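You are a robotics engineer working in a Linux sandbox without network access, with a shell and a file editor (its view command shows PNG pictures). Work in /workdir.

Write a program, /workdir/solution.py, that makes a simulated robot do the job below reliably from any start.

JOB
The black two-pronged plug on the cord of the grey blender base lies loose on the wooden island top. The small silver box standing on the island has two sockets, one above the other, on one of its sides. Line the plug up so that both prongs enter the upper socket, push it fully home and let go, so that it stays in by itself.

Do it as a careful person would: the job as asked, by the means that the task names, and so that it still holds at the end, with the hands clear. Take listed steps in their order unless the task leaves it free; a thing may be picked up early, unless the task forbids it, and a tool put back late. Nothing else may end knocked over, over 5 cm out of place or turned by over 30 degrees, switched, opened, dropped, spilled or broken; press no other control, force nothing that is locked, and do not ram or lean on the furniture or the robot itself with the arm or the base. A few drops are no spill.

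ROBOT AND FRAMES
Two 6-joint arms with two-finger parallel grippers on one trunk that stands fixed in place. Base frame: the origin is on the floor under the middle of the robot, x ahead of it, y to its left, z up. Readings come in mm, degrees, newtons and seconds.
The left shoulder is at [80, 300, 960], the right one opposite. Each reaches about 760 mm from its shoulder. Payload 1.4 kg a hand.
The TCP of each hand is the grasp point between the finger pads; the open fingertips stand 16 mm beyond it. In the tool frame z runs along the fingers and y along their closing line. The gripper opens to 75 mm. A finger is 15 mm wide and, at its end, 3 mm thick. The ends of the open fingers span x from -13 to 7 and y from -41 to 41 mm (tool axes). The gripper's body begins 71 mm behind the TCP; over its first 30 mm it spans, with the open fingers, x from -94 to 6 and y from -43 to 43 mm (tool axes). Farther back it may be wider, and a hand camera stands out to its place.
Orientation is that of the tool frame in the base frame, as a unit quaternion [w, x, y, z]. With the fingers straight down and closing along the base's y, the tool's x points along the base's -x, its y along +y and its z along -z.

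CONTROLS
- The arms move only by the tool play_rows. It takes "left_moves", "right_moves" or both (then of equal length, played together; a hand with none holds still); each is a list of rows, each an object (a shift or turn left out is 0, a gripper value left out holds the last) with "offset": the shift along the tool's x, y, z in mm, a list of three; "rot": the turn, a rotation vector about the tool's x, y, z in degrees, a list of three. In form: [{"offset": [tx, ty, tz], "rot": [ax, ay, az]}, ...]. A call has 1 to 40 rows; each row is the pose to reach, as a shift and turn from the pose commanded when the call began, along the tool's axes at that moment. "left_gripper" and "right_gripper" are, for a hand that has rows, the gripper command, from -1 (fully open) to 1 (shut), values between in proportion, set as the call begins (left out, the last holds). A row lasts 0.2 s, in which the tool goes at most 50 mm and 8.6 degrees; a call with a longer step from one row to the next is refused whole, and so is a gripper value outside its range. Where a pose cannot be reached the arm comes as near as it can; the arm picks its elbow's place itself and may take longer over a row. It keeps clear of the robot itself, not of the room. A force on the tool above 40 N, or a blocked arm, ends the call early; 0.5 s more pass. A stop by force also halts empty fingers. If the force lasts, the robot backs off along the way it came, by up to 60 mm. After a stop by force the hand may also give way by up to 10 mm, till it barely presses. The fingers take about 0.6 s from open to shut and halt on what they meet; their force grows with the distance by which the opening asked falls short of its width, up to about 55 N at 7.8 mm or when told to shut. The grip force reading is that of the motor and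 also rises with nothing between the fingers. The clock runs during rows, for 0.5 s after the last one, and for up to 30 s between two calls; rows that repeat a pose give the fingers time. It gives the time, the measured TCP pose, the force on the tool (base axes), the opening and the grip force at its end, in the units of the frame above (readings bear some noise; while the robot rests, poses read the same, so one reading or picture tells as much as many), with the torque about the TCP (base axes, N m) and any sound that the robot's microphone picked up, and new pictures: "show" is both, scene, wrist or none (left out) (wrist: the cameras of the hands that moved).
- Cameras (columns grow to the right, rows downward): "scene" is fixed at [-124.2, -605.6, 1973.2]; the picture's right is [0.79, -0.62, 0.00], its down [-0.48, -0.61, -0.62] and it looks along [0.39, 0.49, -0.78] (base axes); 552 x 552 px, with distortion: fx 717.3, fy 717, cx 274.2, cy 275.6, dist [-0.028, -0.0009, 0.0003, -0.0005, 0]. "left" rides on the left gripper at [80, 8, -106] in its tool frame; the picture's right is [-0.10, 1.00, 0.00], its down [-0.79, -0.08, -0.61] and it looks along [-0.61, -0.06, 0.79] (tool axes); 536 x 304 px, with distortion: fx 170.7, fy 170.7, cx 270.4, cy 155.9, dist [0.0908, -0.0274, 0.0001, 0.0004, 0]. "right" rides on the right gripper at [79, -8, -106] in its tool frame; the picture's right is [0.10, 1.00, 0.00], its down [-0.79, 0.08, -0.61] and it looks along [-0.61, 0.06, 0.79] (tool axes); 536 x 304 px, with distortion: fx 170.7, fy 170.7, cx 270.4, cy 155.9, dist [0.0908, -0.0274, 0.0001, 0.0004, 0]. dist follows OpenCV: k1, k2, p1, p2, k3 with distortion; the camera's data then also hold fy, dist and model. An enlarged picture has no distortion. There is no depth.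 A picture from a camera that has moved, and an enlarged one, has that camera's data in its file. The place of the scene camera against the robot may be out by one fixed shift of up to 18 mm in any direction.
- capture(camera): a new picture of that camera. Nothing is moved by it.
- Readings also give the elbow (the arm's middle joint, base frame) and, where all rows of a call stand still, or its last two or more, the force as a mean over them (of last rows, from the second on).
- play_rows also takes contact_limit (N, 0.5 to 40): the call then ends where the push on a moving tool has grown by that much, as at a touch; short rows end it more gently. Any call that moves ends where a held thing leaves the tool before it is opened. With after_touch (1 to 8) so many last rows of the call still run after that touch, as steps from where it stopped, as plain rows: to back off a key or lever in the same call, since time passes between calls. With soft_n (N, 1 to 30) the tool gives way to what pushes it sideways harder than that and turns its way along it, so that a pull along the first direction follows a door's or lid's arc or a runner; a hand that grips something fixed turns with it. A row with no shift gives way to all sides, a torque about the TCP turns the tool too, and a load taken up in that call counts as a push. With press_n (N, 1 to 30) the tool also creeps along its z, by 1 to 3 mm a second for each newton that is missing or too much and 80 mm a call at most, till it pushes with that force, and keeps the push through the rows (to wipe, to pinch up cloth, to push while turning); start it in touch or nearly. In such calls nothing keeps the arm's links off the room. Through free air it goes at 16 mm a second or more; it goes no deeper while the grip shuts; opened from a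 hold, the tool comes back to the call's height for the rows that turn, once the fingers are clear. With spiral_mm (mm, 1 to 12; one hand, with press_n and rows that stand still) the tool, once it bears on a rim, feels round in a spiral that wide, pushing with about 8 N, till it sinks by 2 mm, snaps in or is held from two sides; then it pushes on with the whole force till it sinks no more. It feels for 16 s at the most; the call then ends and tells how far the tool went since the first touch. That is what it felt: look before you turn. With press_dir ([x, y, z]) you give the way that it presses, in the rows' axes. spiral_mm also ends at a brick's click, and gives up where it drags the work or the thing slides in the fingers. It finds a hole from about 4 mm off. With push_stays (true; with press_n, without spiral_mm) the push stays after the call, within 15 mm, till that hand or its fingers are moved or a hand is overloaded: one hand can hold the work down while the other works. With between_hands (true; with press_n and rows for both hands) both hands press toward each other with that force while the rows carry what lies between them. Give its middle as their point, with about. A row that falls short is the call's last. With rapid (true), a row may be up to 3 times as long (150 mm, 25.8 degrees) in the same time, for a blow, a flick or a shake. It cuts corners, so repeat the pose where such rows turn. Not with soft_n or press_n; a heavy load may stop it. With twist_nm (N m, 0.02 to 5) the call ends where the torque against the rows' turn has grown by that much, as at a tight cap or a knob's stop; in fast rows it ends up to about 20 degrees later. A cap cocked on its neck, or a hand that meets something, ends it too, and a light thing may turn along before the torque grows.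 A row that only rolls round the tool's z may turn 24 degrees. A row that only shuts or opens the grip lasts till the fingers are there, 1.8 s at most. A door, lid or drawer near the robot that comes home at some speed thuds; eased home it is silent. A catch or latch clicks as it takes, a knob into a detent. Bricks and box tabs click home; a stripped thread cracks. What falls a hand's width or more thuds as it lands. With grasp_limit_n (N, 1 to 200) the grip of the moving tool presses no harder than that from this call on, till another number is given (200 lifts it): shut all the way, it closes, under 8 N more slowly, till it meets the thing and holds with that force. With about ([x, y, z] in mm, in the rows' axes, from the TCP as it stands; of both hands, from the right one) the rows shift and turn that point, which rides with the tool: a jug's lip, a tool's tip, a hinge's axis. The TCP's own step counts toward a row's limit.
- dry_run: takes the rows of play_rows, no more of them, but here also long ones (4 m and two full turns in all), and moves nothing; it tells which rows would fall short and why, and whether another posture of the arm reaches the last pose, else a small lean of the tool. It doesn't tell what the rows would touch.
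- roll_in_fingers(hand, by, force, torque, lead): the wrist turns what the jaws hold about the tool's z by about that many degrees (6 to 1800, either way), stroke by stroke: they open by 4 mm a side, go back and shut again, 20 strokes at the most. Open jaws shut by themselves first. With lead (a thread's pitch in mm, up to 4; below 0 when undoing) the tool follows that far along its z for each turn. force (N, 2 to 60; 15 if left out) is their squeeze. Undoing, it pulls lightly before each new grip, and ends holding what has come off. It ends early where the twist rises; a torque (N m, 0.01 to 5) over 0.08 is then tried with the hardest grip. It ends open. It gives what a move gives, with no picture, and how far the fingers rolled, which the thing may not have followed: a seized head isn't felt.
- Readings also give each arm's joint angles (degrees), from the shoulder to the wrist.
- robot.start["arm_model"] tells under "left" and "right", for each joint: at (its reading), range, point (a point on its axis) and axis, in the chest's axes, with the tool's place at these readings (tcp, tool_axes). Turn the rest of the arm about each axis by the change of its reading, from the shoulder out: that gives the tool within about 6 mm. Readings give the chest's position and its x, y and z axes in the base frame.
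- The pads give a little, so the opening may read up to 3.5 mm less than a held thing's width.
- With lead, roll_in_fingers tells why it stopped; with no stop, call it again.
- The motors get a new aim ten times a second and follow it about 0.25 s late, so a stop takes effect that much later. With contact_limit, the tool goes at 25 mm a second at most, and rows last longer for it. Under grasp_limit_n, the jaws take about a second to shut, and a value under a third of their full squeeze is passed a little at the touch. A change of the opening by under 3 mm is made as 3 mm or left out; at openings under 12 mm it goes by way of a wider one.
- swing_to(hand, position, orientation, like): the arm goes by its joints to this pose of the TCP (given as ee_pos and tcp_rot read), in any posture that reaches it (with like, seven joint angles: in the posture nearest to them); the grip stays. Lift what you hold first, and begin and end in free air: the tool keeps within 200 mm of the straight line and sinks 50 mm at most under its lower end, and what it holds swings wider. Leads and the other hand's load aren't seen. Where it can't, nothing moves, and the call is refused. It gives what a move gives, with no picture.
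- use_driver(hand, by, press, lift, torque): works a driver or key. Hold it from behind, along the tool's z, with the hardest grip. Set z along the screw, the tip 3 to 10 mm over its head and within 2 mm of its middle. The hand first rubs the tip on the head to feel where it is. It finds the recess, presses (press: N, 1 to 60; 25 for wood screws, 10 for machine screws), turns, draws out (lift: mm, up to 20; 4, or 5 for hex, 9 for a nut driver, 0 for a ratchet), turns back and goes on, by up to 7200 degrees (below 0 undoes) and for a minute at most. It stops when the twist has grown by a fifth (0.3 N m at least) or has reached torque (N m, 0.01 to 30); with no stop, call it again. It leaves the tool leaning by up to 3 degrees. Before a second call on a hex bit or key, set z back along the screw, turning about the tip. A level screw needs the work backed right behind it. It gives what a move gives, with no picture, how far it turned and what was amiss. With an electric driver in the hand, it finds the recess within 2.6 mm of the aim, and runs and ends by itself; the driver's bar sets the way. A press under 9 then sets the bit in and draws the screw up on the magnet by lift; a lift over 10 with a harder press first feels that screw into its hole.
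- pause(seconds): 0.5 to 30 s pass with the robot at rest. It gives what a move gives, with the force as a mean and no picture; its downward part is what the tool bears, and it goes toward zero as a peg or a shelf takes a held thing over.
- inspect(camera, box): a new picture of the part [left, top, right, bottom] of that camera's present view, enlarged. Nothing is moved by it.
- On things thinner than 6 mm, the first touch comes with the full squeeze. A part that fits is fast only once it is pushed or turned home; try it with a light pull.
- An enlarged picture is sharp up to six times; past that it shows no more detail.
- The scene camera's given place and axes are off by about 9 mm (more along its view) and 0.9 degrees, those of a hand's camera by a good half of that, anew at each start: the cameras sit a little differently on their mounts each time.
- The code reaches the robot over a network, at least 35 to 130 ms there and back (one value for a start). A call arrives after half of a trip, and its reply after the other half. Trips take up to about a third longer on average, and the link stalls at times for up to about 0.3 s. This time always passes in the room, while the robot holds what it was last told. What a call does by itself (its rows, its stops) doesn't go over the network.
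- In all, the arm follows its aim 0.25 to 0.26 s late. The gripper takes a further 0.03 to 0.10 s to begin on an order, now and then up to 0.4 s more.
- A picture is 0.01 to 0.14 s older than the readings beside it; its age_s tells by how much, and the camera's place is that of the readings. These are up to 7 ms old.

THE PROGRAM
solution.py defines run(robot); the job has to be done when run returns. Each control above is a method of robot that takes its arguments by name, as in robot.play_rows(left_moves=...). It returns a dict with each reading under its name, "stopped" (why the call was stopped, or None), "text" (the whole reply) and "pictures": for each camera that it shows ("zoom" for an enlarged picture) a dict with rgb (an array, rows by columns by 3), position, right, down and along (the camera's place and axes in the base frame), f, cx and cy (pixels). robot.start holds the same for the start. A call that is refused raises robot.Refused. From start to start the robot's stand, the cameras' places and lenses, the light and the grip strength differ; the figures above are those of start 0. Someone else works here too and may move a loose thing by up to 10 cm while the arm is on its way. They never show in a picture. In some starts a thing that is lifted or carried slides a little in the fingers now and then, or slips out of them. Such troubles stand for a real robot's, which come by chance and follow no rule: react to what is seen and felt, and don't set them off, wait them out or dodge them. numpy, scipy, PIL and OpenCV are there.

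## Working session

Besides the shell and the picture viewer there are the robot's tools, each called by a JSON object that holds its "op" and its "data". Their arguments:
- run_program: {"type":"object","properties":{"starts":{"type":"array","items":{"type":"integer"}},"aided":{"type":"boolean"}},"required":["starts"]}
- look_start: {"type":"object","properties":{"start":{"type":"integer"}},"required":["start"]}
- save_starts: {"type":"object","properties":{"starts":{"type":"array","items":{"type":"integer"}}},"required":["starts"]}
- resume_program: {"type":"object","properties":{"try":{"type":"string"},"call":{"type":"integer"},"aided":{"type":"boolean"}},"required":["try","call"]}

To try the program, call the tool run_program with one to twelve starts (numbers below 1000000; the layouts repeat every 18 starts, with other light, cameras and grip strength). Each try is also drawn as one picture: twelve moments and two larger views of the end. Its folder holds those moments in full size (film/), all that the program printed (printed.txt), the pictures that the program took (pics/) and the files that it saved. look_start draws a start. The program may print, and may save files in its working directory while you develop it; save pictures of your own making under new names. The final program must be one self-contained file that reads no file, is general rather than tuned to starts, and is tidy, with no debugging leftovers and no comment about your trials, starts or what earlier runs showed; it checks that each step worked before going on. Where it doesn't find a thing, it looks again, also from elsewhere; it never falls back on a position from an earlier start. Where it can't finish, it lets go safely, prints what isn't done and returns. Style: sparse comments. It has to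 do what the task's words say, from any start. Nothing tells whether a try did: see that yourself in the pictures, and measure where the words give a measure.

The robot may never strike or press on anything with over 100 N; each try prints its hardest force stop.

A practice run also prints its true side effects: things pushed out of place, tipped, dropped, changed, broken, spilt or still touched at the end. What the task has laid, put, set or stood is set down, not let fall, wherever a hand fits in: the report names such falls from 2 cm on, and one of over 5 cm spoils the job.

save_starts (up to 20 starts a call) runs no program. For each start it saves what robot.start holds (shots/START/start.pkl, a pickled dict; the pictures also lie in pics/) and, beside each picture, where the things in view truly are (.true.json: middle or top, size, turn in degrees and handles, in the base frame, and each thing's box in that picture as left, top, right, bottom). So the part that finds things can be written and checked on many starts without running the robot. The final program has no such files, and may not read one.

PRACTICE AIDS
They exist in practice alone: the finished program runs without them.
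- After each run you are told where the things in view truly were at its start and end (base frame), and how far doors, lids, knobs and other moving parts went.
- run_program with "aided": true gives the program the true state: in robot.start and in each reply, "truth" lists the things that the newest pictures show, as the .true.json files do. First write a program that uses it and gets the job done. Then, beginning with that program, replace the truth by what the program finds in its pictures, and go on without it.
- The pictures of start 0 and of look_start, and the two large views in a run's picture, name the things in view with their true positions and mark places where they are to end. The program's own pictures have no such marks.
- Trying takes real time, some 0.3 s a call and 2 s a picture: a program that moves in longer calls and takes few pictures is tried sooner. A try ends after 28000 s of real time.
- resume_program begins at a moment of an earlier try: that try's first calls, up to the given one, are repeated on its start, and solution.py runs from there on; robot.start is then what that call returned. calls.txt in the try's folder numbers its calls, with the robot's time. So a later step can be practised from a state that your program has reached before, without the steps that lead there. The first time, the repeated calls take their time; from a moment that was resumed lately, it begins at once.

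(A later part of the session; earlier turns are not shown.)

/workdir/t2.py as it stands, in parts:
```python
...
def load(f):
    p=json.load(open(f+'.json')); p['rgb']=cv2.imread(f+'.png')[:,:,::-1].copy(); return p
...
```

{"op": "run_program", "data": {"starts": [0,1,2,3,4,5,6,7,8,9,10,11], "aided": true}}

```text
start 0: the program ran to its end; ended at 7 s after 11 calls; force stops 0; side effects: none; picture: runs/010_start0/film.png
truly, at the start (base frame, mm): blender plug middle [500.0, 100.0, 918.0], turned -179.0 degrees; island outlet upper socket middle [490.0, -76.0, 998.0], turned -180.0 degrees; wind-up timer middle [529.0, 372.0, 942.0], turned 20.0 degrees; timer dial middle [539.0, 345.0, 944.0], turned to 0.0 degrees (shut 0.0, open 300.0); thing middle [490.0, -130.0, 965.0], turned -180.0 degrees; blender cord middle [557.0, 57.0, 949.0]; blender speed dial middle [680.0, 243.0, 985.0], turned to 0.0 degrees (shut 0.0, open 120.0); blender middle [680.0, 150.0, 975.0], turned -180.0 degrees; blender drive middle [680.0, 150.0, 1046.0], turned to -0.0 degrees (shut 0.0, open 180.0); boiled potato middle [748.0, 334.0, 926.0]; mashing bowl middle [750.0, 330.0, 936.0], turned 180.0 degrees
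truly, at the end (base frame, mm): blender plug middle [500.0, 100.0, 918.0], turned -179.0 degrees; island outlet upper socket middle [490.0, -76.0, 998.0], turned -180.0 degrees; blender cord middle [557.0, 57.0, 949.0]; thing middle [490.0, -130.0, 965.0], turned -180.0 degrees; blender middle [680.0, 150.0, 975.0], turned -180.0 degrees; blender drive middle [680.0, 150.0, 1046.0], turned to -0.0 degrees (shut 0.0, open 180.0); timer dial middle [539.0, 345.0, 944.0], turned to 0.0 degrees (shut 0.0, open 300.0); blender speed dial middle [680.0, 243.0, 985.0], turned to 0.0 degrees (shut 0.0, open 120.0); kitchen scale middle [720.0, -50.0, 909.0], turned 0.0 degrees; wind-up timer middle [529.0, 372.0, 942.0], turned 20.0 degrees; kitchen scale tare button middle [775.0, -136.0, 919.0], slid to -0.0 (shut 0.0, open 2.0); mashing bowl middle [750.0, 330.0, 936.0], turned 180.0 degrees; boiled potato middle [748.0, 334.0, 926.0]
truly, parts that move: timer dial turns from 0 (shut) to 300 (open) degrees: 0 at the start, 0 to 0 on the way, 0 at the end; blender speed dial turns from 0 (shut) to 120 (open) degrees: 0 at the start, 0 to 0 on the way, 0 at the end; blender drive turns from 0 (shut) to 180 (open) degrees: -0 at the start, -0 to -0 on the way, -0 at the end; kitchen scale tare button slides from 0 (shut) to 2 (open) mm: -0 at the start, -0 to -0 on the way, -0 at the end
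a ([500.0, 100.0, 918.0], -179.0, 0)
b ([500.0, 100.0, 918.0], -179.0, 0)
c ([500.0, 100.0, 918.0], -179.0, 0)

start 1: the program ran to its end; ended at 7 s after 11 calls; force stops 0; side effects: none; picture: runs/010_start1/film.png
truly, at the start (base frame, mm): blender plug middle [600.0, 100.0, 918.0], turned -179.0 degrees; island outlet upper socket middle [590.0, -76.0, 998.0], turned -180.0 degrees; wind-up timer middle [629.0, 372.0, 942.0], turned 20.0 degrees; timer dial middle [639.0, 345.0, 944.0], turned to 0.0 degrees (shut 0.0, open 300.0); thing middle [590.0, -130.0, 965.0], turned -180.0 degrees; blender cord middle [657.0, 57.0, 949.0]; blender middle [780.0, 150.0, 975.0], turned -180.0 degrees; blender drive middle [780.0, 150.0, 1046.0], turned to -0.0 degrees (shut 0.0, open 180.0)
truly, at the end (base frame, mm): blender plug middle [600.0, 100.0, 918.0], turned -179.0 degrees; island outlet upper socket middle [590.0, -76.0, 998.0], turned -180.0 degrees; blender cord middle [657.0, 57.0, 949.0]; thing middle [590.0, -130.0, 965.0], turned -180.0 degrees; blender middle [780.0, 150.0, 975.0], turned -180.0 degrees; blender drive middle [780.0, 150.0, 1046.0], turned to -0.0 degrees (shut 0.0, open 180.0); timer dial middle [639.0, 345.0, 944.0], turned to 0.0 degrees (shut 0.0, open 300.0); kitchen scale middle [820.0, -50.0, 909.0], turned 0.0 degrees; wind-up timer middle [629.0, 372.0, 942.0], turned 20.0 degrees; kitchen scale tare button middle [875.0, -136.0, 919.0], slid to -0.0 (shut 0.0, open 2.0); mashing bowl middle [850.0, 330.0, 936.0], turned 180.0 degrees
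truly, parts that move: timer dial turns from 0 (shut) to 300 (open) degrees: 0 at the start, 0 to 0 on the way, 0 at the end; blender drive turns from 0 (shut) to 180 (open) degrees: -0 at the start, -0 to -0 on the way, -0 at the end; blender speed dial turns from 0 (shut) to 120 (open) degrees: 0 at the start, 0 to 0 on the way, 0 at the end; kitchen scale tare button slides from 0 (shut) to 2 (open) mm: -0 at the start, -0 to -0 on the way, -0 at the end
a ([600.0, 100.0, 918.0], -179.0, 0)
b ([600.0, 100.0, 918.0], -179.0, 0)
c ([600.0, 100.0, 918.0], -179.0, 0)

start 2: the program ran to its end; ended at 7 s after 11 calls; force stops 0; side effects: none; picture: runs/010_start2/film.png
truly, at the start (base frame, mm): blender plug middle [550.0, 100.0, 918.0], turned -179.0 degrees; island outlet upper socket middle [540.0, -76.0, 998.0], turned -180.0 degrees; wind-up timer middle [579.0, 372.0, 942.0], turned 20.0 degrees; timer dial middle [589.0, 345.0, 944.0], turned to 0.0 degrees (shut 0.0, open 300.0); thing middle [540.0, -130.0, 965.0], turned -180.0 degrees; blender cord middle [607.0, 57.0, 949.0]; blender speed dial middle [730.0, 243.0, 985.0], turned to 0.0 degrees (shut 0.0, open 120.0); blender middle [730.0, 150.0, 975.0], turned -180.0 degrees; blender drive middle [730.0, 150.0, 1046.0], turned to -0.0 degrees (shut 0.0, open 180.0); boiled potato middle [798.0, 334.0, 926.0]; mashing bowl middle [800.0, 330.0, 936.0], turned 180.0 degrees
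truly, at the end (base frame, mm): blender plug middle [550.0, 100.0, 918.0], turned -179.0 degrees; island outlet upper socket middle [540.0, -76.0, 998.0], turned -180.0 degrees; blender cord middle [607.0, 57.0, 949.0]; thing middle [540.0, -130.0, 965.0], turned -180.0 degrees; blender middle [730.0, 150.0, 975.0], turned -180.0 degrees; blender drive middle [730.0, 150.0, 1046.0], turned to -0.0 degrees (shut 0.0, open 180.0); timer dial middle [589.0, 345.0, 944.0], turned to 0.0 degrees (shut 0.0, open 300.0); blender speed dial middle [730.0, 243.0, 985.0], turned to 0.0 degrees (shut 0.0, open 120.0); kitchen scale middle [770.0, -50.0, 909.0], turned 0.0 degrees; wind-up timer middle [579.0, 372.0, 942.0], turned 20.0 degrees; kitchen scale tare button middle [825.0, -136.0, 919.0], slid to -0.0 (shut 0.0, open 2.0); mashing bowl middle [800.0, 330.0, 936.0], turned 180.0 degrees; boiled potato middle [798.0, 334.0, 926.0]
truly, parts that move: timer dial turns from 0 (shut) to 300 (open) degrees: 0 at the start, 0 to 0 on the way, 0 at the end; blender speed dial turns from 0 (shut) to 120 (open) degrees: 0 at the start, 0 to 0 on the way, 0 at the end; blender drive turns from 0 (shut) to 180 (open) degrees: -0 at the start, -0 to -0 on the way, -0 at the end; kitchen scale tare button slides from 0 (shut) to 2 (open) mm: -0 at the start, -0 to -0 on the way, -0 at the end
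a ([550.0, 100.0, 918.0], -179.0, 0)
b ([550.0, 100.0, 918.0], -179.0, 0)
c ([550.0, 100.0, 918.0], -179.0, 0)

start 3: the program ran to its end; ended at 7 s after 11 calls; force stops 0; side effects: none; picture: runs/010_start3/film.png
truly, at the start (base frame, mm): blender plug middle [500.0, 100.0, 918.0], turned -179.0 degrees; island outlet upper socket middle [490.0, -76.0, 998.0], turned -180.0 degrees; wind-up timer middle [529.0, 372.0, 942.0], turned 20.0 degrees; timer dial middle [539.0, 345.0, 944.0], turned to 0.0 degrees (shut 0.0, open 300.0); thing middle [490.0, -130.0, 965.0], turned -180.0 degrees; blender cord middle [557.0, 57.0, 949.0]; blender speed dial middle [680.0, 243.0, 985.0], turned to 0.0 degrees (shut 0.0, open 120.0); blender middle [680.0, 150.0, 975.0], turned -180.0 degrees; blender drive middle [680.0, 150.0, 1046.0], turned to -0.0 degrees (shut 0.0, open 180.0); boiled potato middle [748.0, 334.0, 926.0]; mashing bowl middle [750.0, 330.0, 936.0], turned 180.0 degrees
truly, at the end (base frame, mm): blender plug middle [500.0, 100.0, 918.0], turned -179.0 degrees; island outlet upper socket middle [490.0, -76.0, 998.0], turned -180.0 degrees; blender cord middle [557.0, 57.0, 949.0]; thing middle [490.0, -130.0, 965.0], turned -180.0 degrees; blender middle [680.0, 150.0, 975.0], turned -180.0 degrees; blender drive middle [680.0, 150.0, 1046.0], turned to -0.0 degrees (shut 0.0, open 180.0); timer dial middle [539.0, 345.0, 944.0], turned to 0.0 degrees (shut 0.0, open 300.0); blender speed dial middle [680.0, 243.0, 985.0], turned to 0.0 degrees (shut 0.0, open 120.0); kitchen scale middle [720.0, -50.0, 909.0], turned 0.0 degrees; wind-up timer middle [529.0, 372.0, 942.0], turned 20.0 degrees; kitchen scale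 tare button middle [775.0, -136.0, 919.0], slid to -0.0 (shut 0.0, open 2.0); mashing bowl middle [750.0, 330.0, 936.0], turned 180.0 degrees; boiled potato middle [748.0, 334.0, 926.0]
truly, parts that move: timer dial turns from 0 (shut) to 300 (open) degrees: 0 at the start, 0 to 0 on the way, 0 at the end; blender speed dial turns from 0 (shut) to 120 (open) degrees: 0 at the start, 0 to 0 on the way, 0 at the end; blender drive turns from 0 (shut) to 180 (open) degrees: -0 at the start, -0 to -0 on the way, -0 at the end; kitchen scale tare button slides from 0 (shut) to 2 (open) mm: -0 at the start, -0 to -0 on the way, -0 at the end
a ([500.0, 100.0, 918.0], -179.0, 0)
b ([500.0, 100.0, 918.0], -179.0, 0)
c ([500.0, 100.0, 918.0], -179.0, 0)

start 4: the program ran to its end; ended at 8 s after 11 calls; force stops 0; side effects: none; picture: runs/010_start4/film.png
truly, at the start (base frame, mm): blender plug middle [600.0, 100.0, 918.0], turned -179.0 degrees; island outlet upper socket middle [590.0, -76.0, 998.0], turned -180.0 degrees; wind-up timer middle [629.0, 372.0, 942.0], turned 20.0 degrees; timer dial middle [639.0, 345.0, 944.0], turned to 0.0 degrees (shut 0.0, open 300.0); thing middle [590.0, -130.0, 965.0], turned -180.0 degrees; blender cord middle [657.0, 57.0, 949.0]; blender middle [780.0, 150.0, 975.0], turned -180.0 degrees; blender drive middle [780.0, 150.0, 1046.0], turned to -0.0 degrees (shut 0.0, open 180.0)
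truly, at the end (base frame, mm): blender plug middle [600.0, 100.0, 918.0], turned -179.0 degrees; island outlet upper socket middle [590.0, -76.0, 998.0], turned -180.0 degrees; blender cord middle [657.0, 57.0, 949.0]; thing middle [590.0, -130.0, 965.0], turned -180.0 degrees; blender middle [780.0, 150.0, 975.0], turned -180.0 degrees; blender drive middle [780.0, 150.0, 1046.0], turned to -0.0 degrees (shut 0.0, open 180.0); timer dial middle [639.0, 345.0, 944.0], turned to 0.0 degrees (shut 0.0, open 300.0); kitchen scale middle [820.0, -50.0, 909.0], turned 0.0 degrees; wind-up timer middle [629.0, 372.0, 942.0], turned 20.0 degrees; kitchen scale tare button middle [875.0, -136.0, 919.0], slid to -0.0 (shut 0.0, open 2.0); mashing bowl middle [850.0, 330.0, 936.0], turned 180.0 degrees; boiled potato middle [848.0, 334.0, 926.0]
truly, parts that move: timer dial turns from 0 (shut) to 300 (open) degrees: 0 at the start, 0 to 0 on the way, 0 at the end; blender drive turns from 0 (shut) to 180 (open) degrees: -0 at the start, -0 to -0 on the way, -0 at the end; blender speed dial turns from 0 (shut) to 120 (open) degrees: 0 at the start, 0 to 0 on the way, 0 at the end; kitchen scale tare button slides from 0 (shut) to 2 (open) mm: -0 at the start, -0 to -0 on the way, -0 at the end
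a ([600.0, 100.0, 918.0], -179.0, 0)
b ([600.0, 100.0, 918.0], -179.0, 0)
c ([600.0, 100.0, 918.0], -179.0, 0)

start 5: the program ran to its end; ended at 7 s after 11 calls; force stops 0; side effects: none; picture: runs/010_start5/film.png
truly, at the start (base frame, mm): blender plug middle [550.0, 100.0, 918.0], turned -179.0 degrees; island outlet upper socket middle [540.0, -76.0, 998.0], turned -180.0 degrees; wind-up timer middle [579.0, 372.0, 942.0], turned 20.0 degrees; timer dial middle [589.0, 345.0, 944.0], turned to 0.0 degrees (shut 0.0, open 300.0); thing middle [540.0, -130.0, 965.0], turned -180.0 degrees; blender cord middle [607.0, 57.0, 949.0]; blender speed dial middle [730.0, 243.0, 985.0], turned to 0.0 degrees (shut 0.0, open 120.0); blender middle [730.0, 150.0, 975.0], turned -180.0 degrees; blender drive middle [730.0, 150.0, 1046.0], turned to -0.0 degrees (shut 0.0, open 180.0); mashing bowl middle [800.0, 330.0, 936.0], turned 180.0 degrees
truly, at the end (base frame, mm): blender plug middle [550.0, 100.0, 918.0], turned -179.0 degrees; island outlet upper socket middle [540.0, -76.0, 998.0], turned -180.0 degrees; blender cord middle [607.0, 57.0, 949.0]; thing middle [540.0, -130.0, 965.0], turned -180.0 degrees; blender middle [730.0, 150.0, 975.0], turned -180.0 degrees; blender drive middle [730.0, 150.0, 1046.0], turned to -0.0 degrees (shut 0.0, open 180.0); timer dial middle [589.0, 345.0, 944.0], turned to 0.0 degrees (shut 0.0, open 300.0); blender speed dial middle [730.0, 243.0, 985.0], turned to 0.0 degrees (shut 0.0, open 120.0); kitchen scale middle [770.0, -50.0, 909.0], turned 0.0 degrees; wind-up timer middle [579.0, 372.0, 942.0], turned 20.0 degrees; kitchen scale tare button middle [825.0, -136.0, 919.0],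 slid to -0.0 (shut 0.0, open 2.0); mashing bowl middle [800.0, 330.0, 936.0], turned 180.0 degrees
truly, parts that move: timer dial turns from 0 (shut) to 300 (open) degrees: 0 at the start, 0 to 0 on the way, 0 at the end; blender speed dial turns from 0 (shut) to 120 (open) degrees: 0 at the start, 0 to 0 on the way, 0 at the end; blender drive turns from 0 (shut) to 180 (open) degrees: -0 at the start, -0 to -0 on the way, -0 at the end; kitchen scale tare button slides from 0 (shut) to 2 (open) mm: -0 at the start, -0 to -0 on the way, -0 at the end
a ([550.0, 100.0, 918.0], -179.0, 0)
b ([550.0, 100.0, 918.0], -179.0, 0)
c ([550.0, 100.0, 918.0], -179.0, 0)

start 6: the program ran to its end; ended at 8 s after 11 calls; force stops 0; side effects: none; picture: runs/010_start6/film.png
truly, at the start (base frame, mm): blender plug middle [500.0, 100.0, 918.0], turned -179.0 degrees; island outlet upper socket middle [490.0, -76.0, 998.0], turned -180.0 degrees; wind-up timer middle [529.0, 372.0, 942.0], turned 20.0 degrees; timer dial middle [539.0, 345.0, 944.0], turned to 0.0 degrees (shut 0.0, open 300.0); thing middle [490.0, -130.0, 965.0], turned -180.0 degrees; blender cord middle [557.0, 57.0, 949.0]; blender speed dial middle [680.0, 243.0, 985.0], turned to 0.0 degrees (shut 0.0, open 120.0); blender middle [680.0, 150.0, 975.0], turned -180.0 degrees; blender drive middle [680.0, 150.0, 1046.0], turned to -0.0 degrees (shut 0.0, open 180.0); boiled potato middle [748.0, 334.0, 926.0]; mashing bowl middle [750.0, 330.0, 936.0], turned 180.0 degrees
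truly, at the end (base frame, mm): blender plug middle [500.0, 100.0, 918.0], turned -179.0 degrees; island outlet upper socket middle [490.0, -76.0, 998.0], turned -180.0 degrees; blender cord middle [557.0, 57.0, 949.0]; thing middle [490.0, -130.0, 965.0], turned -180.0 degrees; blender middle [680.0, 150.0, 975.0], turned -180.0 degrees; blender drive middle [680.0, 150.0, 1046.0], turned to -0.0 degrees (shut 0.0, open 180.0); timer dial middle [539.0, 345.0, 944.0], turned to 0.0 degrees (shut 0.0, open 300.0); blender speed dial middle [680.0, 243.0, 985.0], turned to 0.0 degrees (shut 0.0, open 120.0); kitchen scale middle [720.0, -50.0, 909.0], turned 0.0 degrees; wind-up timer middle [529.0, 372.0, 942.0], turned 20.0 degrees; kitchen scale tare button middle [775.0, -136.0, 919.0], slid to -0.0 (shut 0.0, open 2.0); mashing bowl middle [750.0, 330.0, 936.0], turned 180.0 degrees; boiled potato middle [748.0, 334.0, 926.0]
truly, parts that move: timer dial turns from 0 (shut) to 300 (open) degrees: 0 at the start, 0 to 0 on the way, 0 at the end; blender speed dial turns from 0 (shut) to 120 (open) degrees: 0 at the start, 0 to 0 on the way, 0 at the end; blender drive turns from 0 (shut) to 180 (open) degrees: -0 at the start, -0 to -0 on the way, -0 at the end; kitchen scale tare button slides from 0 (shut) to 2 (open) mm: -0 at the start, -0 to -0 on the way, -0 at the end
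a ([500.0, 100.0, 918.0], -179.0, 0)
b ([500.0, 100.0, 918.0], -179.0, 0)
c ([500.0, 100.0, 918.0], -179.0, 0)

start 7: the program ran to its end; ended at 8 s after 11 calls; force stops 0; side effects: none; picture: runs/010_start7/film.png
truly, at the start (base frame, mm): blender plug middle [600.0, 100.0, 918.0], turned -179.0 degrees; island outlet upper socket middle [590.0, -76.0, 998.0], turned -180.0 degrees; wind-up timer middle [629.0, 372.0, 942.0], turned 20.0 degrees; timer dial middle [639.0, 345.0, 944.0], turned to 0.0 degrees (shut 0.0, open 300.0); thing middle [590.0, -130.0, 965.0], turned -180.0 degrees; blender cord middle [657.0, 57.0, 949.0]; blender middle [780.0, 150.0, 975.0], turned -180.0 degrees; blender drive middle [780.0, 150.0, 1046.0], turned to -0.0 degrees (shut 0.0, open 180.0)
truly, at the end (base frame, mm): blender plug middle [600.0, 100.0, 918.0], turned -179.0 degrees; island outlet upper socket middle [590.0, -76.0, 998.0], turned -180.0 degrees; blender cord middle [657.0, 57.0, 949.0]; thing middle [590.0, -130.0, 965.0], turned -180.0 degrees; blender middle [780.0, 150.0, 975.0], turned -180.0 degrees; blender drive middle [780.0, 150.0, 1046.0], turned to -0.0 degrees (shut 0.0, open 180.0); timer dial middle [639.0, 345.0, 944.0], turned to 0.0 degrees (shut 0.0, open 300.0); kitchen scale middle [820.0, -50.0, 909.0], turned 0.0 degrees; wind-up timer middle [629.0, 372.0, 942.0], turned 20.0 degrees; kitchen scale tare button middle [875.0, -136.0, 919.0], slid to -0.0 (shut 0.0, open 2.0); mashing bowl middle [850.0, 330.0, 936.0], turned 180.0 degrees; boiled potato middle [848.0, 334.0, 926.0]
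truly, parts that move: timer dial turns from 0 (shut) to 300 (open) degrees: 0 at the start, 0 to 0 on the way, 0 at the end; blender drive turns from 0 (shut) to 180 (open) degrees: -0 at the start, -0 to -0 on the way, -0 at the end; blender speed dial turns from 0 (shut) to 120 (open) degrees: 0 at the start, 0 to 0 on the way, 0 at the end; kitchen scale tare button slides from 0 (shut) to 2 (open) mm: -0 at the start, -0 to -0 on the way, -0 at the end
a ([600.0, 100.0, 918.0], -179.0, 0)
b ([600.0, 100.0, 918.0], -179.0, 0)
c ([600.0, 100.0, 918.0], -179.0, 0)

start 8: the program ran to its end; ended at 7 s after 11 calls; force stops 0; side effects: none; picture: runs/010_start8/film.png
truly, at the start (base frame, mm): blender plug middle [550.0, 100.0, 918.0], turned -179.0 degrees; island outlet upper socket middle [540.0, -76.0, 998.0], turned -180.0 degrees; wind-up timer middle [579.0, 372.0, 942.0], turned 20.0 degrees; timer dial middle [589.0, 345.0, 944.0], turned to 0.0 degrees (shut 0.0, open 300.0); thing middle [540.0, -130.0, 965.0], turned -180.0 degrees; blender cord middle [607.0, 57.0, 949.0]; blender middle [730.0, 150.0, 975.0], turned -180.0 degrees; blender drive middle [730.0, 150.0, 1046.0], turned to -0.0 degrees (shut 0.0, open 180.0); mashing bowl middle [800.0, 330.0, 936.0], turned 180.0 degrees; kitchen scale middle [770.0, -50.0, 909.0], turned 0.0 degrees
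truly, at the end (base frame, mm): blender plug middle [550.0, 100.0, 918.0], turned -179.0 degrees; island outlet upper socket middle [540.0, -76.0, 998.0], turned -180.0 degrees; blender cord middle [607.0, 57.0, 949.0]; thing middle [540.0, -130.0, 965.0], turned -180.0 degrees; blender middle [730.0, 150.0, 975.0], turned -180.0 degrees; blender drive middle [730.0, 150.0, 1046.0], turned to -0.0 degrees (shut 0.0, open 180.0); timer dial middle [589.0, 345.0, 944.0], turned to 0.0 degrees (shut 0.0, open 300.0); kitchen scale middle [770.0, -50.0, 909.0], turned 0.0 degrees; wind-up timer middle [579.0, 372.0, 942.0], turned 20.0 degrees; kitchen scale tare button middle [825.0, -136.0, 919.0], slid to -0.0 (shut 0.0, open 2.0); mashing bowl middle [800.0, 330.0, 936.0], turned 180.0 degrees
truly, parts that move: timer dial turns from 0 (shut) to 300 (open) degrees: 0 at the start, 0 to 0 on the way, 0 at the end; blender drive turns from 0 (shut) to 180 (open) degrees: -0 at the start, -0 to -0 on the way, -0 at the end; kitchen scale tare button slides from 0 (shut) to 2 (open) mm: -0 at the start, -0 to -0 on the way, -0 at the end
a ([550.0, 100.0, 918.0], -179.0, 0)
b ([550.0, 100.0, 918.0], -179.0, 0)
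c ([550.0, 100.0, 918.0], -179.0, 0)

start 9: the program ran to its end; ended at 7 s after 11 calls; force stops 0; side effects: blender cord is still touched; picture: runs/010_start9/film.png
truly, at the start (base frame, mm): blender plug middle [500.0, 100.0, 918.0], turned -179.0 degrees; island outlet upper socket middle [490.0, -76.0, 998.0], turned -180.0 degrees; wind-up timer middle [529.0, 372.0, 942.0], turned 20.0 degrees; timer dial middle [539.0, 345.0, 944.0], turned to 0.0 degrees (shut 0.0, open 300.0); thing middle [490.0, -130.0, 965.0], turned -180.0 degrees; blender cord middle [557.0, 57.0, 949.0]; blender speed dial middle [680.0, 243.0, 985.0], turned to 0.0 degrees (shut 0.0, open 120.0); blender middle [680.0, 150.0, 975.0], turned -180.0 degrees; blender drive middle [680.0, 150.0, 1046.0], turned to -0.0 degrees (shut 0.0, open 180.0); boiled potato middle [748.0, 334.0, 926.0]; mashing bowl middle [750.0, 330.0, 936.0], turned 180.0 degrees
truly, at the end (base frame, mm): blender plug middle [500.0, 100.0, 918.0], turned -179.0 degrees; island outlet upper socket middle [490.0, -76.0, 998.0], turned -180.0 degrees; blender cord middle [558.0, 56.0, 949.0]; thing middle [490.0, -130.0, 965.0], turned -180.0 degrees; blender middle [680.0, 150.0, 975.0], turned -180.0 degrees; blender drive middle [680.0, 150.0, 1046.0], turned to -0.0 degrees (shut 0.0, open 180.0); timer dial middle [539.0, 345.0, 944.0], turned to 0.0 degrees (shut 0.0, open 300.0); blender speed dial middle [680.0, 243.0, 985.0], turned to 0.0 degrees (shut 0.0, open 120.0); wind-up timer middle [529.0, 372.0, 942.0], turned 20.0 degrees; kitchen scale middle [720.0, -50.0, 909.0], turned 0.0 degrees; mashing bowl middle [750.0, 330.0, 936.0], turned 180.0 degrees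; boiled potato middle [748.0, 334.0, 926.0]; kitchen scale tare button middle [775.0, -136.0, 919.0], slid to -0.0 (shut 0.0, open 2.0)
truly, parts that move: timer dial turns from 0 (shut) to 300 (open) degrees: 0 at the start, 0 to 0 on the way, 0 at the end; blender speed dial turns from 0 (shut) to 120 (open) degrees: 0 at the start, 0 to 0 on the way, 0 at the end; blender drive turns from 0 (shut) to 180 (open) degrees: -0 at the start, -0 to -0 on the way, -0 at the end; kitchen scale tare button slides from 0 (shut) to 2 (open) mm: -0 at the start, -0 to -0 on the way, -0 at the end
a ([500.0, 100.0, 918.0], -179.0, 0)
b ([500.0, 100.0, 918.0], -179.0, 0)
c ([500.0, 100.0, 918.0], -179.0, 0)

start 10: the program ran to its end; ended at 7 s after 11 calls; force stops 0; side effects: none; picture: runs/010_start10/film.png
truly, at the start (base frame, mm): blender plug middle [600.0, 100.0, 918.0], turned -179.0 degrees; island outlet upper socket middle [590.0, -76.0, 998.0], turned -180.0 degrees; wind-up timer middle [629.0, 372.0, 942.0], turned 20.0 degrees; timer dial middle [639.0, 345.0, 944.0], turned to 0.0 degrees (shut 0.0, open 300.0); thing middle [590.0, -130.0, 965.0], turned -180.0 degrees; blender cord middle [657.0, 57.0, 949.0]; blender speed dial middle [780.0, 243.0, 985.0], turned to 0.0 degrees (shut 0.0, open 120.0); blender middle [780.0, 150.0, 975.0], turned -180.0 degrees; blender drive middle [780.0, 150.0, 1046.0], turned to -0.0 degrees (shut 0.0, open 180.0)
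truly, at the end (base frame, mm): blender plug middle [600.0, 100.0, 918.0], turned -179.0 degrees; island outlet upper socket middle [590.0, -76.0, 998.0], turned -180.0 degrees; blender cord middle [657.0, 57.0, 949.0]; thing middle [590.0, -130.0, 965.0], turned -180.0 degrees; blender middle [780.0, 150.0, 975.0], turned -180.0 degrees; blender drive middle [780.0, 150.0, 1046.0], turned to -0.0 degrees (shut 0.0, open 180.0); timer dial middle [639.0, 345.0, 944.0], turned to 0.0 degrees (shut 0.0, open 300.0); blender speed dial middle [780.0, 243.0, 985.0], turned to 0.0 degrees (shut 0.0, open 120.0); kitchen scale middle [820.0, -50.0, 909.0], turned 0.0 degrees; wind-up timer middle [629.0, 372.0, 942.0], turned 20.0 degrees; kitchen scale tare button middle [875.0, -136.0, 919.0], slid to -0.0 (shut 0.0, open 2.0); mashing bowl middle [850.0, 330.0, 936.0], turned 180.0 degrees; boiled potato middle [848.0, 334.0, 926.0]
truly, parts that move: timer dial turns from 0 (shut) to 300 (open) degrees: 0 at the start, 0 to 0 on the way, 0 at the end; blender speed dial turns from 0 (shut) to 120 (open) degrees: 0 at the start, 0 to 0 on the way, 0 at the end; blender drive turns from 0 (shut) to 180 (open) degrees: -0 at the start, -0 to -0 on the way, -0 at the end; kitchen scale tare button slides from 0 (shut) to 2 (open) mm: -0 at the start, -0 to -0 on the way, -0 at the end
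a ([600.0, 100.0, 918.0], -179.0, 0)
b ([600.0, 100.0, 918.0], -179.0, 0)
c ([600.0, 100.0, 918.0], -179.0, 0)

start 11: the program ran to its end; ended at 7 s after 11 calls; force stops 0; side effects: none; picture: runs/010_start11/film.png
truly, at the start (base frame, mm): blender plug middle [550.0, 100.0, 918.0], turned -179.0 degrees; island outlet upper socket middle [540.0, -76.0, 998.0], turned -180.0 degrees; wind-up timer middle [579.0, 372.0, 942.0], turned 20.0 degrees; timer dial middle [589.0, 345.0, 944.0], turned to 0.0 degrees (shut 0.0, open 300.0); thing middle [540.0, -130.0, 965.0], turned -180.0 degrees; blender cord middle [607.0, 57.0, 949.0]; blender speed dial middle [730.0, 243.0, 985.0], turned to 0.0 degrees (shut 0.0, open 120.0); blender middle [730.0, 150.0, 975.0], turned -180.0 degrees; lid drawer middle [765.0, 239.0, 759.0], slid to 0.0 (shut 0.0, open 330.0); blender drive middle [730.0, 150.0, 1046.0], turned to -0.0 degrees (shut 0.0, open 180.0); boiled potato middle [798.0, 334.0, 926.0]; mashing bowl middle [800.0, 330.0, 936.0], turned 180.0 degrees
truly, at the end (base frame, mm): blender plug middle [550.0, 100.0, 918.0], turned -179.0 degrees; island outlet upper socket middle [540.0, -76.0, 998.0], turned -180.0 degrees; blender cord middle [607.0, 57.0, 949.0]; thing middle [540.0, -130.0, 965.0], turned -180.0 degrees; blender middle [730.0, 150.0, 975.0], turned -180.0 degrees; blender drive middle [730.0, 150.0, 1046.0], turned to -0.0 degrees (shut 0.0, open 180.0); timer dial middle [589.0, 345.0, 944.0], turned to 0.0 degrees (shut 0.0, open 300.0); blender speed dial middle [730.0, 243.0, 985.0], turned to 0.0 degrees (shut 0.0, open 120.0); kitchen scale middle [770.0, -50.0, 909.0], turned 0.0 degrees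; wind-up timer middle [579.0, 372.0, 942.0], turned 20.0 degrees; lid drawer middle [765.0, 239.0, 759.0], slid to 0.0 (shut 0.0, open 330.0); kitchen scale tare button middle [825.0, -136.0, 919.0], slid to -0.0 (shut 0.0, open 2.0); mashing bowl middle [800.0, 330.0, 936.0], turned 180.0 degrees; boiled potato middle [798.0, 334.0, 926.0]
truly, parts that move: timer dial turns from 0 (shut) to 300 (open) degrees: 0 at the start, 0 to 0 on the way, 0 at the end; blender speed dial turns from 0 (shut) to 120 (open) degrees: 0 at the start, 0 to 0 on the way, 0 at the end; lid drawer slides from 0 (shut) to 330 (open) mm: 0 at the start, 0 to 0 on the way, 0 at the end; blender drive turns from 0 (shut) to 180 (open) degrees: -0 at the start, -0 to -0 on the way, -0 at the end; kitchen scale tare button slides from 0 (shut) to 2 (open) mm: -0 at the start, -0 to -0 on the way, -0 at the end
a ([550.0, 100.0, 918.0], -179.0, 0)
b ([550.0, 100.0, 918.0], -179.0, 0)
c ([550.0, 100.0, 918.0], -179.0, 0)
```

```bash
cd /workdir; cat > dv.py <<'EOF'
import pickle,numpy as np,cv2
def data(s,run='010'): return pickle.load(open(f'/workdir/runs/{run}_start{s}/data.pkl','rb'))
def tile(ims,cols,out='tmp/a.png',scale=1):
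    rows=[]
    for i in range(0,len(ims),cols):
        r=ims[i:i+cols]; H=max(x.shape[0] for x in r)
        rows.append(np.hstack([cv2.copyMakeBorder(np.ascontiguousarray(x),0,H-x.shape[0],0,2,0) for x in r]))
    W=max(r.shape[1] for r in rows)
    im=np.vstack([cv2.copyMakeBorder(r,0,2,0,W-r.shape[1],0) for r in rows])[:,:,::-1]
    if scale!=1: im=cv2.resize(im,None,fx=scale,fy=scale,interpolation=cv2.INTER_AREA)
    cv2.imwrite('/workdir/'+out,im)
EOF
python3 -c "
from dv import *
ims=[]
for s in (1,5,9):
    D=data(s); ims+=[D['a']['pictures']['left']['rgb'],D['a_s']['rgb'],D['a_f']['rgb']]
for s in (4,9):
    D=data(s); ims+=[D['b']['pictures']['left']['rgb'],D['b_p']['rgb'],D['c_p']['rgb']]
tile(ims,3)"
```

```text
(no output)
```

View /workdir/tmp/a.png

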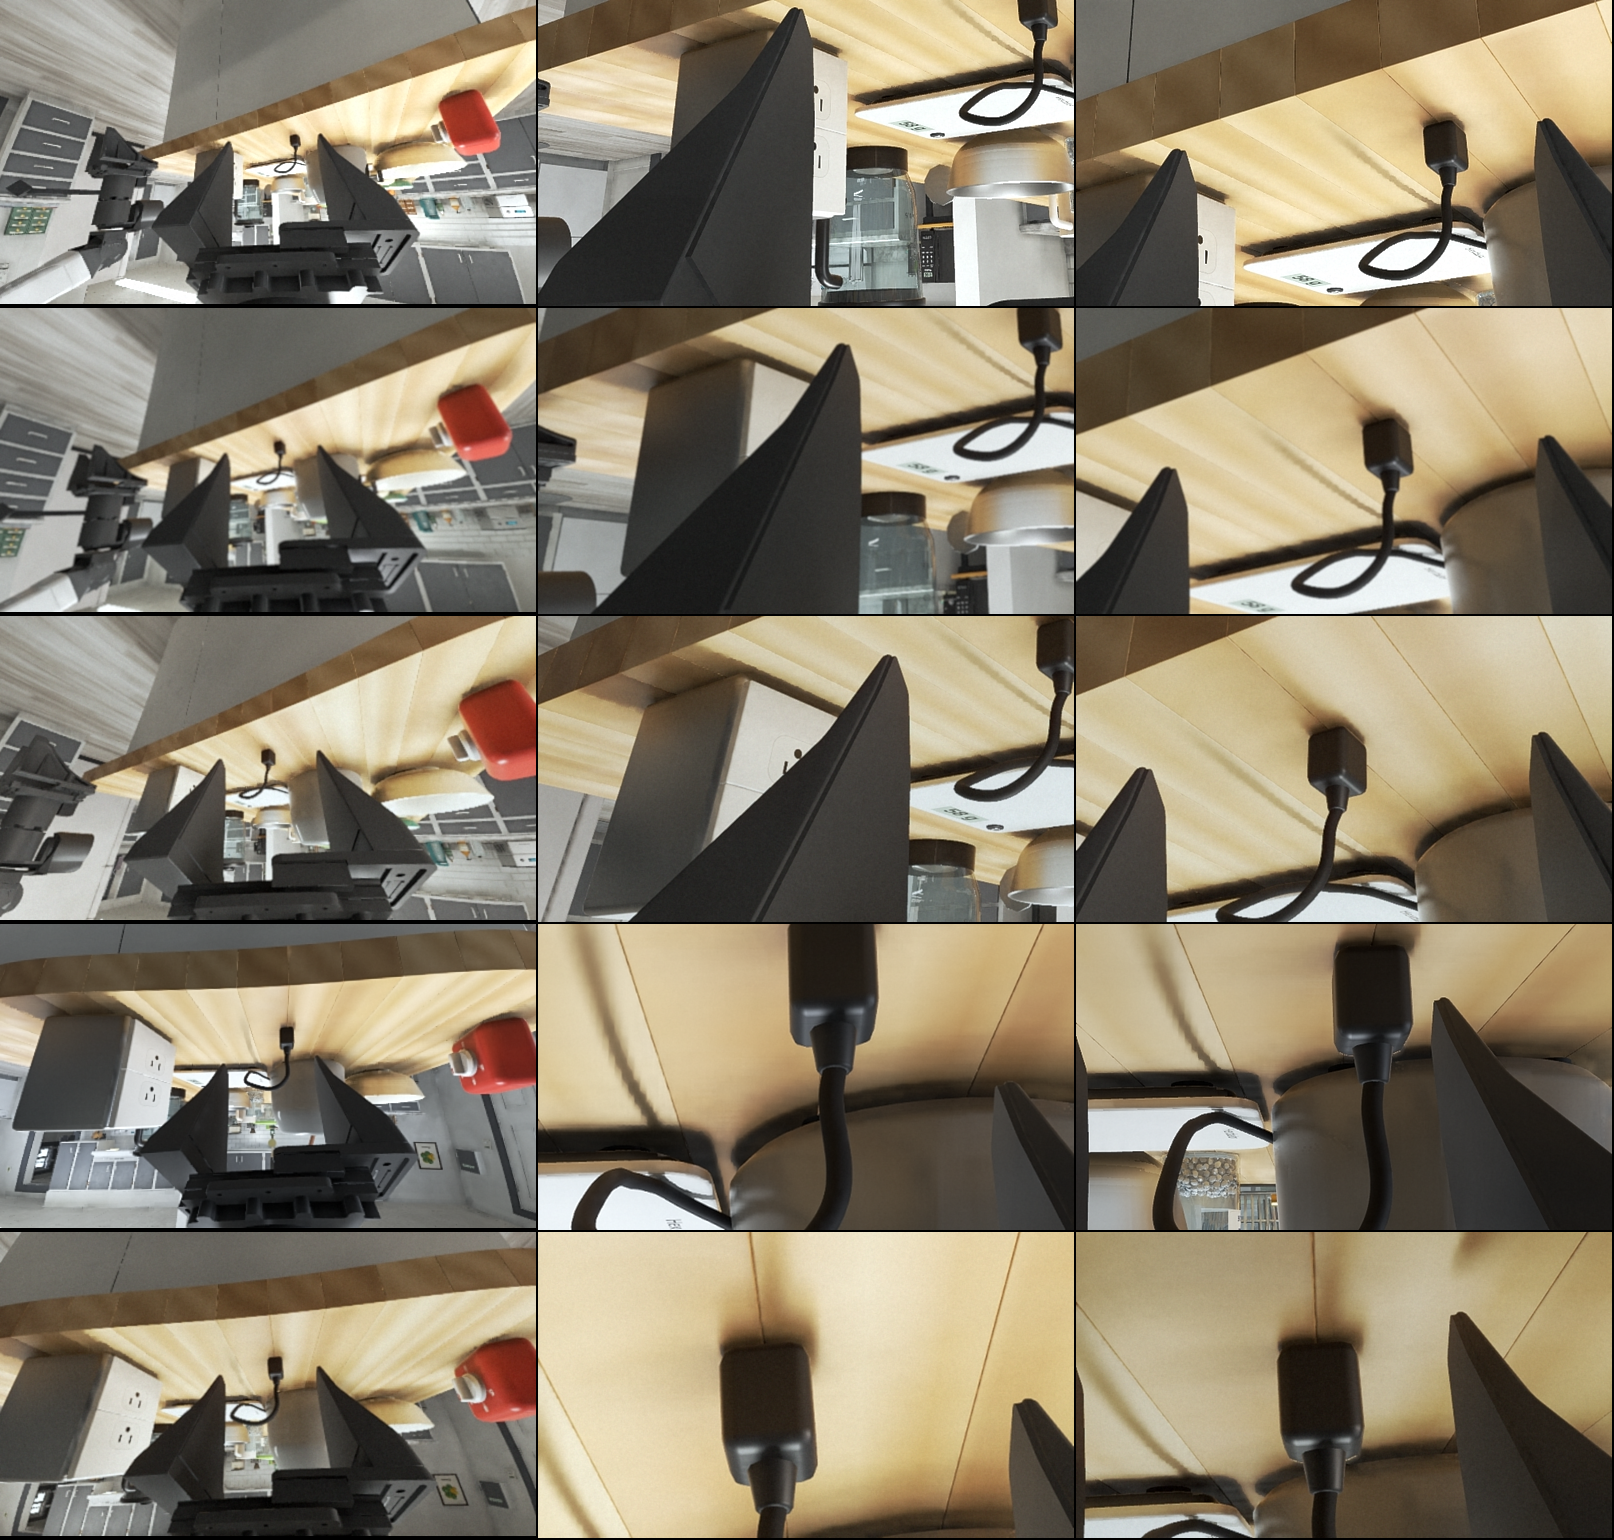

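```bash
cd /workdir; mkdir -p src; cat > src/a_geo.py <<'EOF'
"""Plug the blender in: take the plug with the left hand, line it up by the hand camera, push it home."""
import cv2
import numpy as np
from scipy import ndimage
from scipy.spatial.transform import Rotation

X, Y, Z = np.eye(3)


class Trouble(Exception):
    pass


# ---------------------------------------------------------------- geometry

def unit(v):
    v = np.asarray(v, float)
    return v / np.linalg.norm(v, axis=-1, keepdims=True)


def turn(vector):
    angle = np.linalg.norm(vector)
    if angle < 1e-12:
        return np.eye(3)
    x, y, z = np.asarray(vector) / angle
    k = np.array([[0, -z, y], [z, 0, -x], [-y, x, 0]])
    return np.eye(3) + np.sin(angle) * k + (1 - np.cos(angle)) * k @ k


def turn_vector(matrix):
    return Rotation.from_matrix(matrix).as_rotvec()


def axes(z, x):
    z = unit(z)
    x = unit(x - z * np.dot(x, z))
    return np.column_stack([x, np.cross(z, x), z])


def degrees_between(a, b):
    return np.degrees(np.arccos(np.clip(unit(a) @ unit(b), -1, 1)))


class Pose:
    def __init__(self, p=(0, 0, 0), R=np.eye(3)):
        self.p, self.R = np.array(p, float), np.array(R, float)
        self.x, self.y, self.z = self.R.T

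    def __matmul__(self, other):
        return Pose(self(other.p), self.R @ other.R)

    def __call__(self, points):
        return np.asarray(points, float) @ self.R.T + self.p

    def inv(self):
        return Pose(-self.R.T @ self.p, self.R.T)

    def shifted(self, shift):
        return Pose(self.p + shift, self.R)

    def nudged(self, step):
        """Shifted and turned along its own axes."""
        return self @ Pose(step[:3], turn(step[3:]))

    def step_to(self, other):
        between = self.inv() @ other
        return np.r_[between.p, turn_vector(between.R)]


def spread(mm, degrees):
    return np.r_[np.broadcast_to(mm, 3), np.radians(np.broadcast_to(degrees, 3))]


class View:
    def __init__(self, picture):
        self.rgb = np.asarray(picture["rgb"], np.float32)
        self.grey = self.rgb.mean(2)
        self.size = np.array(self.grey.shape[::-1])
        self.pose = Pose(picture["position"], axes(picture["along"], np.array(picture["right"])))
        self.f = np.array([picture["f"], picture.get("fy") or picture["f"]])
        self.centre = np.array([picture["cx"], picture["cy"]])
        dist = picture.get("dist")
        self.dist = np.zeros(5) if dist is None else np.array(dist, float)

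    def bend(self, xy):
        k1, k2, p1, p2, k3 = self.dist
        x, y = xy[..., 0], xy[..., 1]
        r = np.minimum(x * x + y * y, 3.0)
        gain = 1 + k1 * r + k2 * r ** 2 + k3 * r ** 3
        return np.stack([x * gain + 2 * p1 * x * y + p2 * (r + 2 * x * x),
                         y * gain + p1 * (r + 2 * y * y) + 2 * p2 * x * y], -1)

    def depth(self, points):
        return (np.asarray(points) - self.pose.p) @ self.pose.z

    def project(self, points):
        local = (np.asarray(points) - self.pose.p) @ self.pose.R
        return self.bend(local[..., :2] / np.maximum(local[..., 2:], 1.0)) * self.f + self.centre

    def ray(self, pixels):
        seen = (np.asarray(pixels, float) - self.centre) / self.f
        xy = seen
        for _ in range(12):
            xy = xy + seen - self.bend(xy)
        return unit(np.concatenate([xy, np.ones_like(xy[..., :1])], -1) @ self.pose.R.T)

    def on_plane(self, pixels, point, normal):
        ray = self.ray(pixels)
        return self.pose.p + ray * (((point - self.pose.p) @ normal) / (ray @ normal))[..., None]

    def scale(self, point):
        """Pixels per millimetre at a point."""
        return self.f[0] / max(self.depth(point), 1.0)

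    def shows(self, pixels, margin=0):
        return ((pixels >= margin) & (pixels <= self.size - 1 - margin)).all(-1)


def sample(image, pixels):
    return ndimage.map_coordinates(image, [pixels[..., 1], pixels[..., 0]], order=1, mode="nearest")


def fit_pose(pose, misfit, prior, doubt, rounds=6):
    """Robust Gauss-Newton fit of misfit(pose), given in units of its noise, tied to a prior."""
    delta = spread(0.01, 0.01)
    for _ in range(rounds):
        r = misfit(pose)
        jac = np.stack([(misfit(pose.nudged(d)) - r) / d.sum() for d in np.diag(delta)], 1)
        weight = 1 / (1 + (r / max(2.0, 2 * np.median(np.abs(r)))) ** 2)
        normal = jac.T @ (jac * weight[:, None]) + np.diag(doubt ** -2.0)
        pose = pose.nudged(np.linalg.solve(normal, pose.step_to(prior) / doubt ** 2 - jac.T @ (r * weight)))
    return pose
EOF
cat > src/b_socket.py <<'EOF'


# ---------------------------------------------------------------- the socket
# Its frame: origin where the middle of the seated plug's face lies, z out of the plate, y up.

SOCKET_PITCH = 42.0
SOCKET_HEIGHT = 89.0
SLOT_RISE = 3.0
EARTH_DROP = 7.3
HOLES = np.array([[x, y - drop, 0] for drop in (0, SOCKET_PITCH)
                  for x, y in ((-6.35, SLOT_RISE), (6.35, SLOT_RISE), (0, -EARTH_DROP))])


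def dark_spots(view, span):
    """Middles of small dark marks, up to span pixels across, on a pale ground."""
    grey = cv2.GaussianBlur(view.grey, (0, 0), 0.6)
    kernel = np.ones((int(span) | 1,) * 2, np.uint8)
    ground = cv2.morphologyEx(cv2.GaussianBlur(grey, (0, 0), 1.0), cv2.MORPH_CLOSE, kernel)
    darkness = 1 - grey / np.maximum(ground, 1)
    labels, _ = ndimage.label((darkness > 0.2) & (ground > 60), np.ones((3, 3)))
    spots = []
    for index, box in enumerate(ndimage.find_objects(labels), 1):
        rows, cols = box
        if max(rows.stop - rows.start, cols.stop - cols.start) > 2.5 * span:
            continue
        if not view.shows(np.array([[cols.start, rows.start], [cols.stop, rows.stop]]), 3).all():
            continue
        wide = slice(rows.start - 3, rows.stop + 3), slice(cols.start - 3, cols.stop + 3)
        mark = labels[wide] == index
        near = ndimage.binary_dilation(mark)
        rim = ndimage.binary_dilation(near, iterations=2) & ~near
        dark = darkness[wide]
        if dark[mark].max() < 0.27 or np.percentile(grey[wide][rim], 15) < 0.72 * np.median(ground[wide][rim]):
            continue
        row, col = ndimage.center_of_mass(np.clip(dark - 0.3 * dark[mark].max(), 0, None) * near)
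        spots.append([col + wide[1].start, row + wide[0].start])
    return np.array(spots).reshape(-1, 2)


def fit_holes(view, holes, pixels, prior, doubt):
    pose = fit_pose(prior, lambda p: (view.project(p(holes)) - pixels).ravel() / 0.2, prior, doubt, 10)
    return pose, np.linalg.norm(view.project(pose(holes)) - pixels, axis=1).max()


def find_socket(view, nearest=110, farthest=700):
    """The pose of the upper socket, from the pattern of all six holes."""
    spots = dark_spots(view, 7 * view.f[0] / nearest)
    if len(spots) < 6:
        return None
    rays = view.ray(spots)
    middles = (spots[:, None] + spots[None]) / 2
    gaps = np.linalg.norm(spots[:, None] - spots[None], axis=2)
    found = []
    for i, j in zip(*np.nonzero(gaps > 15)):
        reach = np.linalg.lstsq(np.column_stack([rays[i], -rays[j]]), SOCKET_PITCH * Z, rcond=None)[0]
        ends = view.pose.p + rays[[i, j]] * reach[:, None]
        if not 0.8 * nearest < reach[0] < farthest or degrees_between(ends[0] - ends[1], Z) > 14:
            continue
        chosen = []
        for earth, end in zip((i, j), ends):
            middle = view.project(end + unit(ends[0] - ends[1]) * (SLOT_RISE + EARTH_DROP))
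            miss = np.linalg.norm(middles - middle, axis=2) / gaps[i, j]
            miss[(gaps < 0.04 * gaps[i, j]) | (gaps > 0.5 * gaps[i, j])] = 1
            a, b = np.unravel_index(miss.argmin(), miss.shape)
            if miss[a, b] < 0.04:
                chosen += [a, b, earth] if np.cross(rays[a], rays[b])[2] < 0 else [b, a, earth]
        if len(set(chosen)) < 6:
            continue
        facing = unit(-rays[i] * [1, 1, 0])
        for yaw in (-1, 0, 1):
            normal = turn(yaw * Z) @ facing
            guess = Pose(ends[0] + EARTH_DROP * Z, axes(normal, np.cross(Z, normal)))
            pose, miss = fit_holes(view, HOLES, spots[chosen], guess, spread(100, (8, 100, 8)))
            if miss < 0.4 + 0.004 * gaps[i, j] and degrees_between(pose.y, Z) < 12:
                found.append((miss + 0.05 * degrees_between(pose.y, Z), pose))
    return min(found, key=lambda f: f[0])[1] if found else None


def track_socket(view, guess, doubt, hidden=None):
    """The socket's pose near a guess, from the holes that nothing hides."""
    scale = view.scale(guess.p)
    spots = dark_spots(view, 7 * scale)
    expected = view.project(guess(HOLES))
    free = view.shows(expected, 2 * scale)
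    if hidden is not None:
        free &= sample(hidden, expected) < 0.5
    if free.sum() < 3 or len(spots) < 3:
        return None
    holes, expected = HOLES[free], expected[free]
    shifts = (spots[:, None] - expected[None]).reshape(-1, 2)
    shifts = shifts[np.linalg.norm(shifts, axis=1) < 3 * doubt[0] * scale]
    if not len(shifts):
        return None
    misses = np.linalg.norm(spots[None, None] - (expected[None] + shifts[:, None])[:, :, None], axis=3)
    misses = misses[np.minimum(misses.min(2), 2 * scale).sum(1).argmin()]
    matched = misses.min(1) < 2 * scale
    if matched.sum() < max(3, len(holes) - 1):
        return None
    pose, miss = fit_holes(view, holes[matched], spots[misses.argmin(1)[matched]], guess, doubt)
    return pose if miss < 0.4 + 0.2 * scale else None
EOF
cat > ld.py <<'EOF'
import glob,json
for f in sorted(glob.glob('/workdir/src/*.py')): exec(compile(open(f).read(),f,'exec'))
from dv import *
np.set_printoptions(precision=2,suppress=True,linewidth=200)
def load(f):
    p=json.load(open(f+'.json')); p['rgb']=cv2.imread(f+'.png')[:,:,::-1].copy(); return p
def tr(r,name):
    for t in r['truth']:
        if t['name']==name: return t
EOF
cat > t4.py <<'EOF'
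from ld import *
import time
res=[]
for s in range(12):
    D=data(s)
    so=np.array(tr(D['start'],'island outlet upper socket')['centre'])+[0,3.5,-9]
    for k in 'bc':
        v=View(D[k+'_s']); t=time.time(); p=find_socket(v); t=time.time()-t
        if p is None: print(s,k,None,len(dark_spots(v,7*v.f[0]/110))); continue
        T=Pose(so,axes(Y,-X)); E=T@p.inv()
        sp=dark_spots(v,7*v.f[0]/110); e=v.project(p(HOLES)); m=np.linalg.norm(sp[None]-e[:,None],axis=2).argmin(1)
        r=p.inv()(v.on_plane(sp[m],p.p,p.z))-HOLES; res.append(r[:,:2].ravel())
        tcp=np.array(D[k]['left_ee_pos'])
        print(s,k,len(sp),'tcp err',E(tcp)-tcp,'rot',np.degrees(turn_vector(E.R)),round(t,2))
print(np.mean(res,0),np.std(res,0))
EOF
python3 t4.py
```

```text
0 b 10 tcp err [-6.77 -5.5   9.27] rot [ 3.66 -2.99 -1.7 ] 0.02
0 c 9 tcp err [-8.99 -5.65 11.2 ] rot [ 4.3  -2.3  -1.96] 0.02
1 b 21 tcp err [-7.08 -5.12  8.06] rot [-1.04 -0.98 -0.39] 0.03
1 c 15 tcp err [-9.26 -5.25  7.91] rot [-0.85 -0.87 -0.95] 0.02
2 b 8 tcp err [-2.42  4.32  0.4 ] rot [ 2.58  2.94 -2.14] 0.02
2 c 13 tcp err [-4.05  4.14 -0.4 ] rot [ 2.73  2.94 -2.73] 0.02
3 b 13 tcp err [5.78 1.41 1.53] rot [3.33 0.43 1.53] 0.02
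3 c 8 tcp err [3.67 0.96 1.06] rot [3.22 0.6  1.09] 0.02
4 b 16 tcp err [-3.3  -6.5  11.95] rot [-1.48 -1.89  1.11] 0.03
4 c 18 tcp err [-6.17 -6.6  11.01] rot [-1.65 -2.12  0.41] 0.03
5 b 10 tcp err [-1.81 -3.9   1.77] rot [0.77 0.66 1.1 ] 0.02
5 c 13 tcp err [-3.93 -3.63  1.51] rot [0.76 0.69 0.53] 0.02
6 b 8 tcp err [7.04 3.05 3.03] rot [ 1.52  1.13 -0.11] 0.02
6 c 12 tcp err [5.   2.93 3.21] rot [ 1.61  1.2  -0.75] 0.02
7 b 10 tcp err [-1.25  4.28  0.94] rot [1.21 1.63 0.04] 0.02
7 c 12 tcp err [-3.54  3.68 -0.3 ] rot [ 1.21  1.6  -0.54] 0.02
8 b 8 tcp err [-5.04  0.13  6.43] rot [ 3.01  2.81 -0.19] 0.02
8 c 8 tcp err [-7.5  -0.72  5.88] rot [ 3.06  2.85 -0.79] 0.02
9 b 8 tcp err [  8.05   9.43 -10.58] rot [ 0.84  5.27 -0.22] 0.02
9 c None 8
10 b 10 tcp err [  7.45 -15.28  11.11] rot [-0.15 -2.44 -1.16] 0.02
10 c 9 tcp err [  5.61 -14.84  11.98] rot [ 0.22 -2.14 -1.51] 0.02
11 b 17 tcp err [1.71 3.28 8.67] rot [-0.5  -0.06  3.22] 0.03
11 c 10 tcp err [-0.64  2.77  8.26] rot [-0.67 -0.05  2.65] 0.02
[ 0.    0.   -0.02  0.01  0.02 -0.04 -0.03  0.08  0.    0.03  0.02 -0.1 ] [0.   0.02 0.   0.02 0.01 0.01 0.01 0.03 0.   0.04 0.01 0.04]
```

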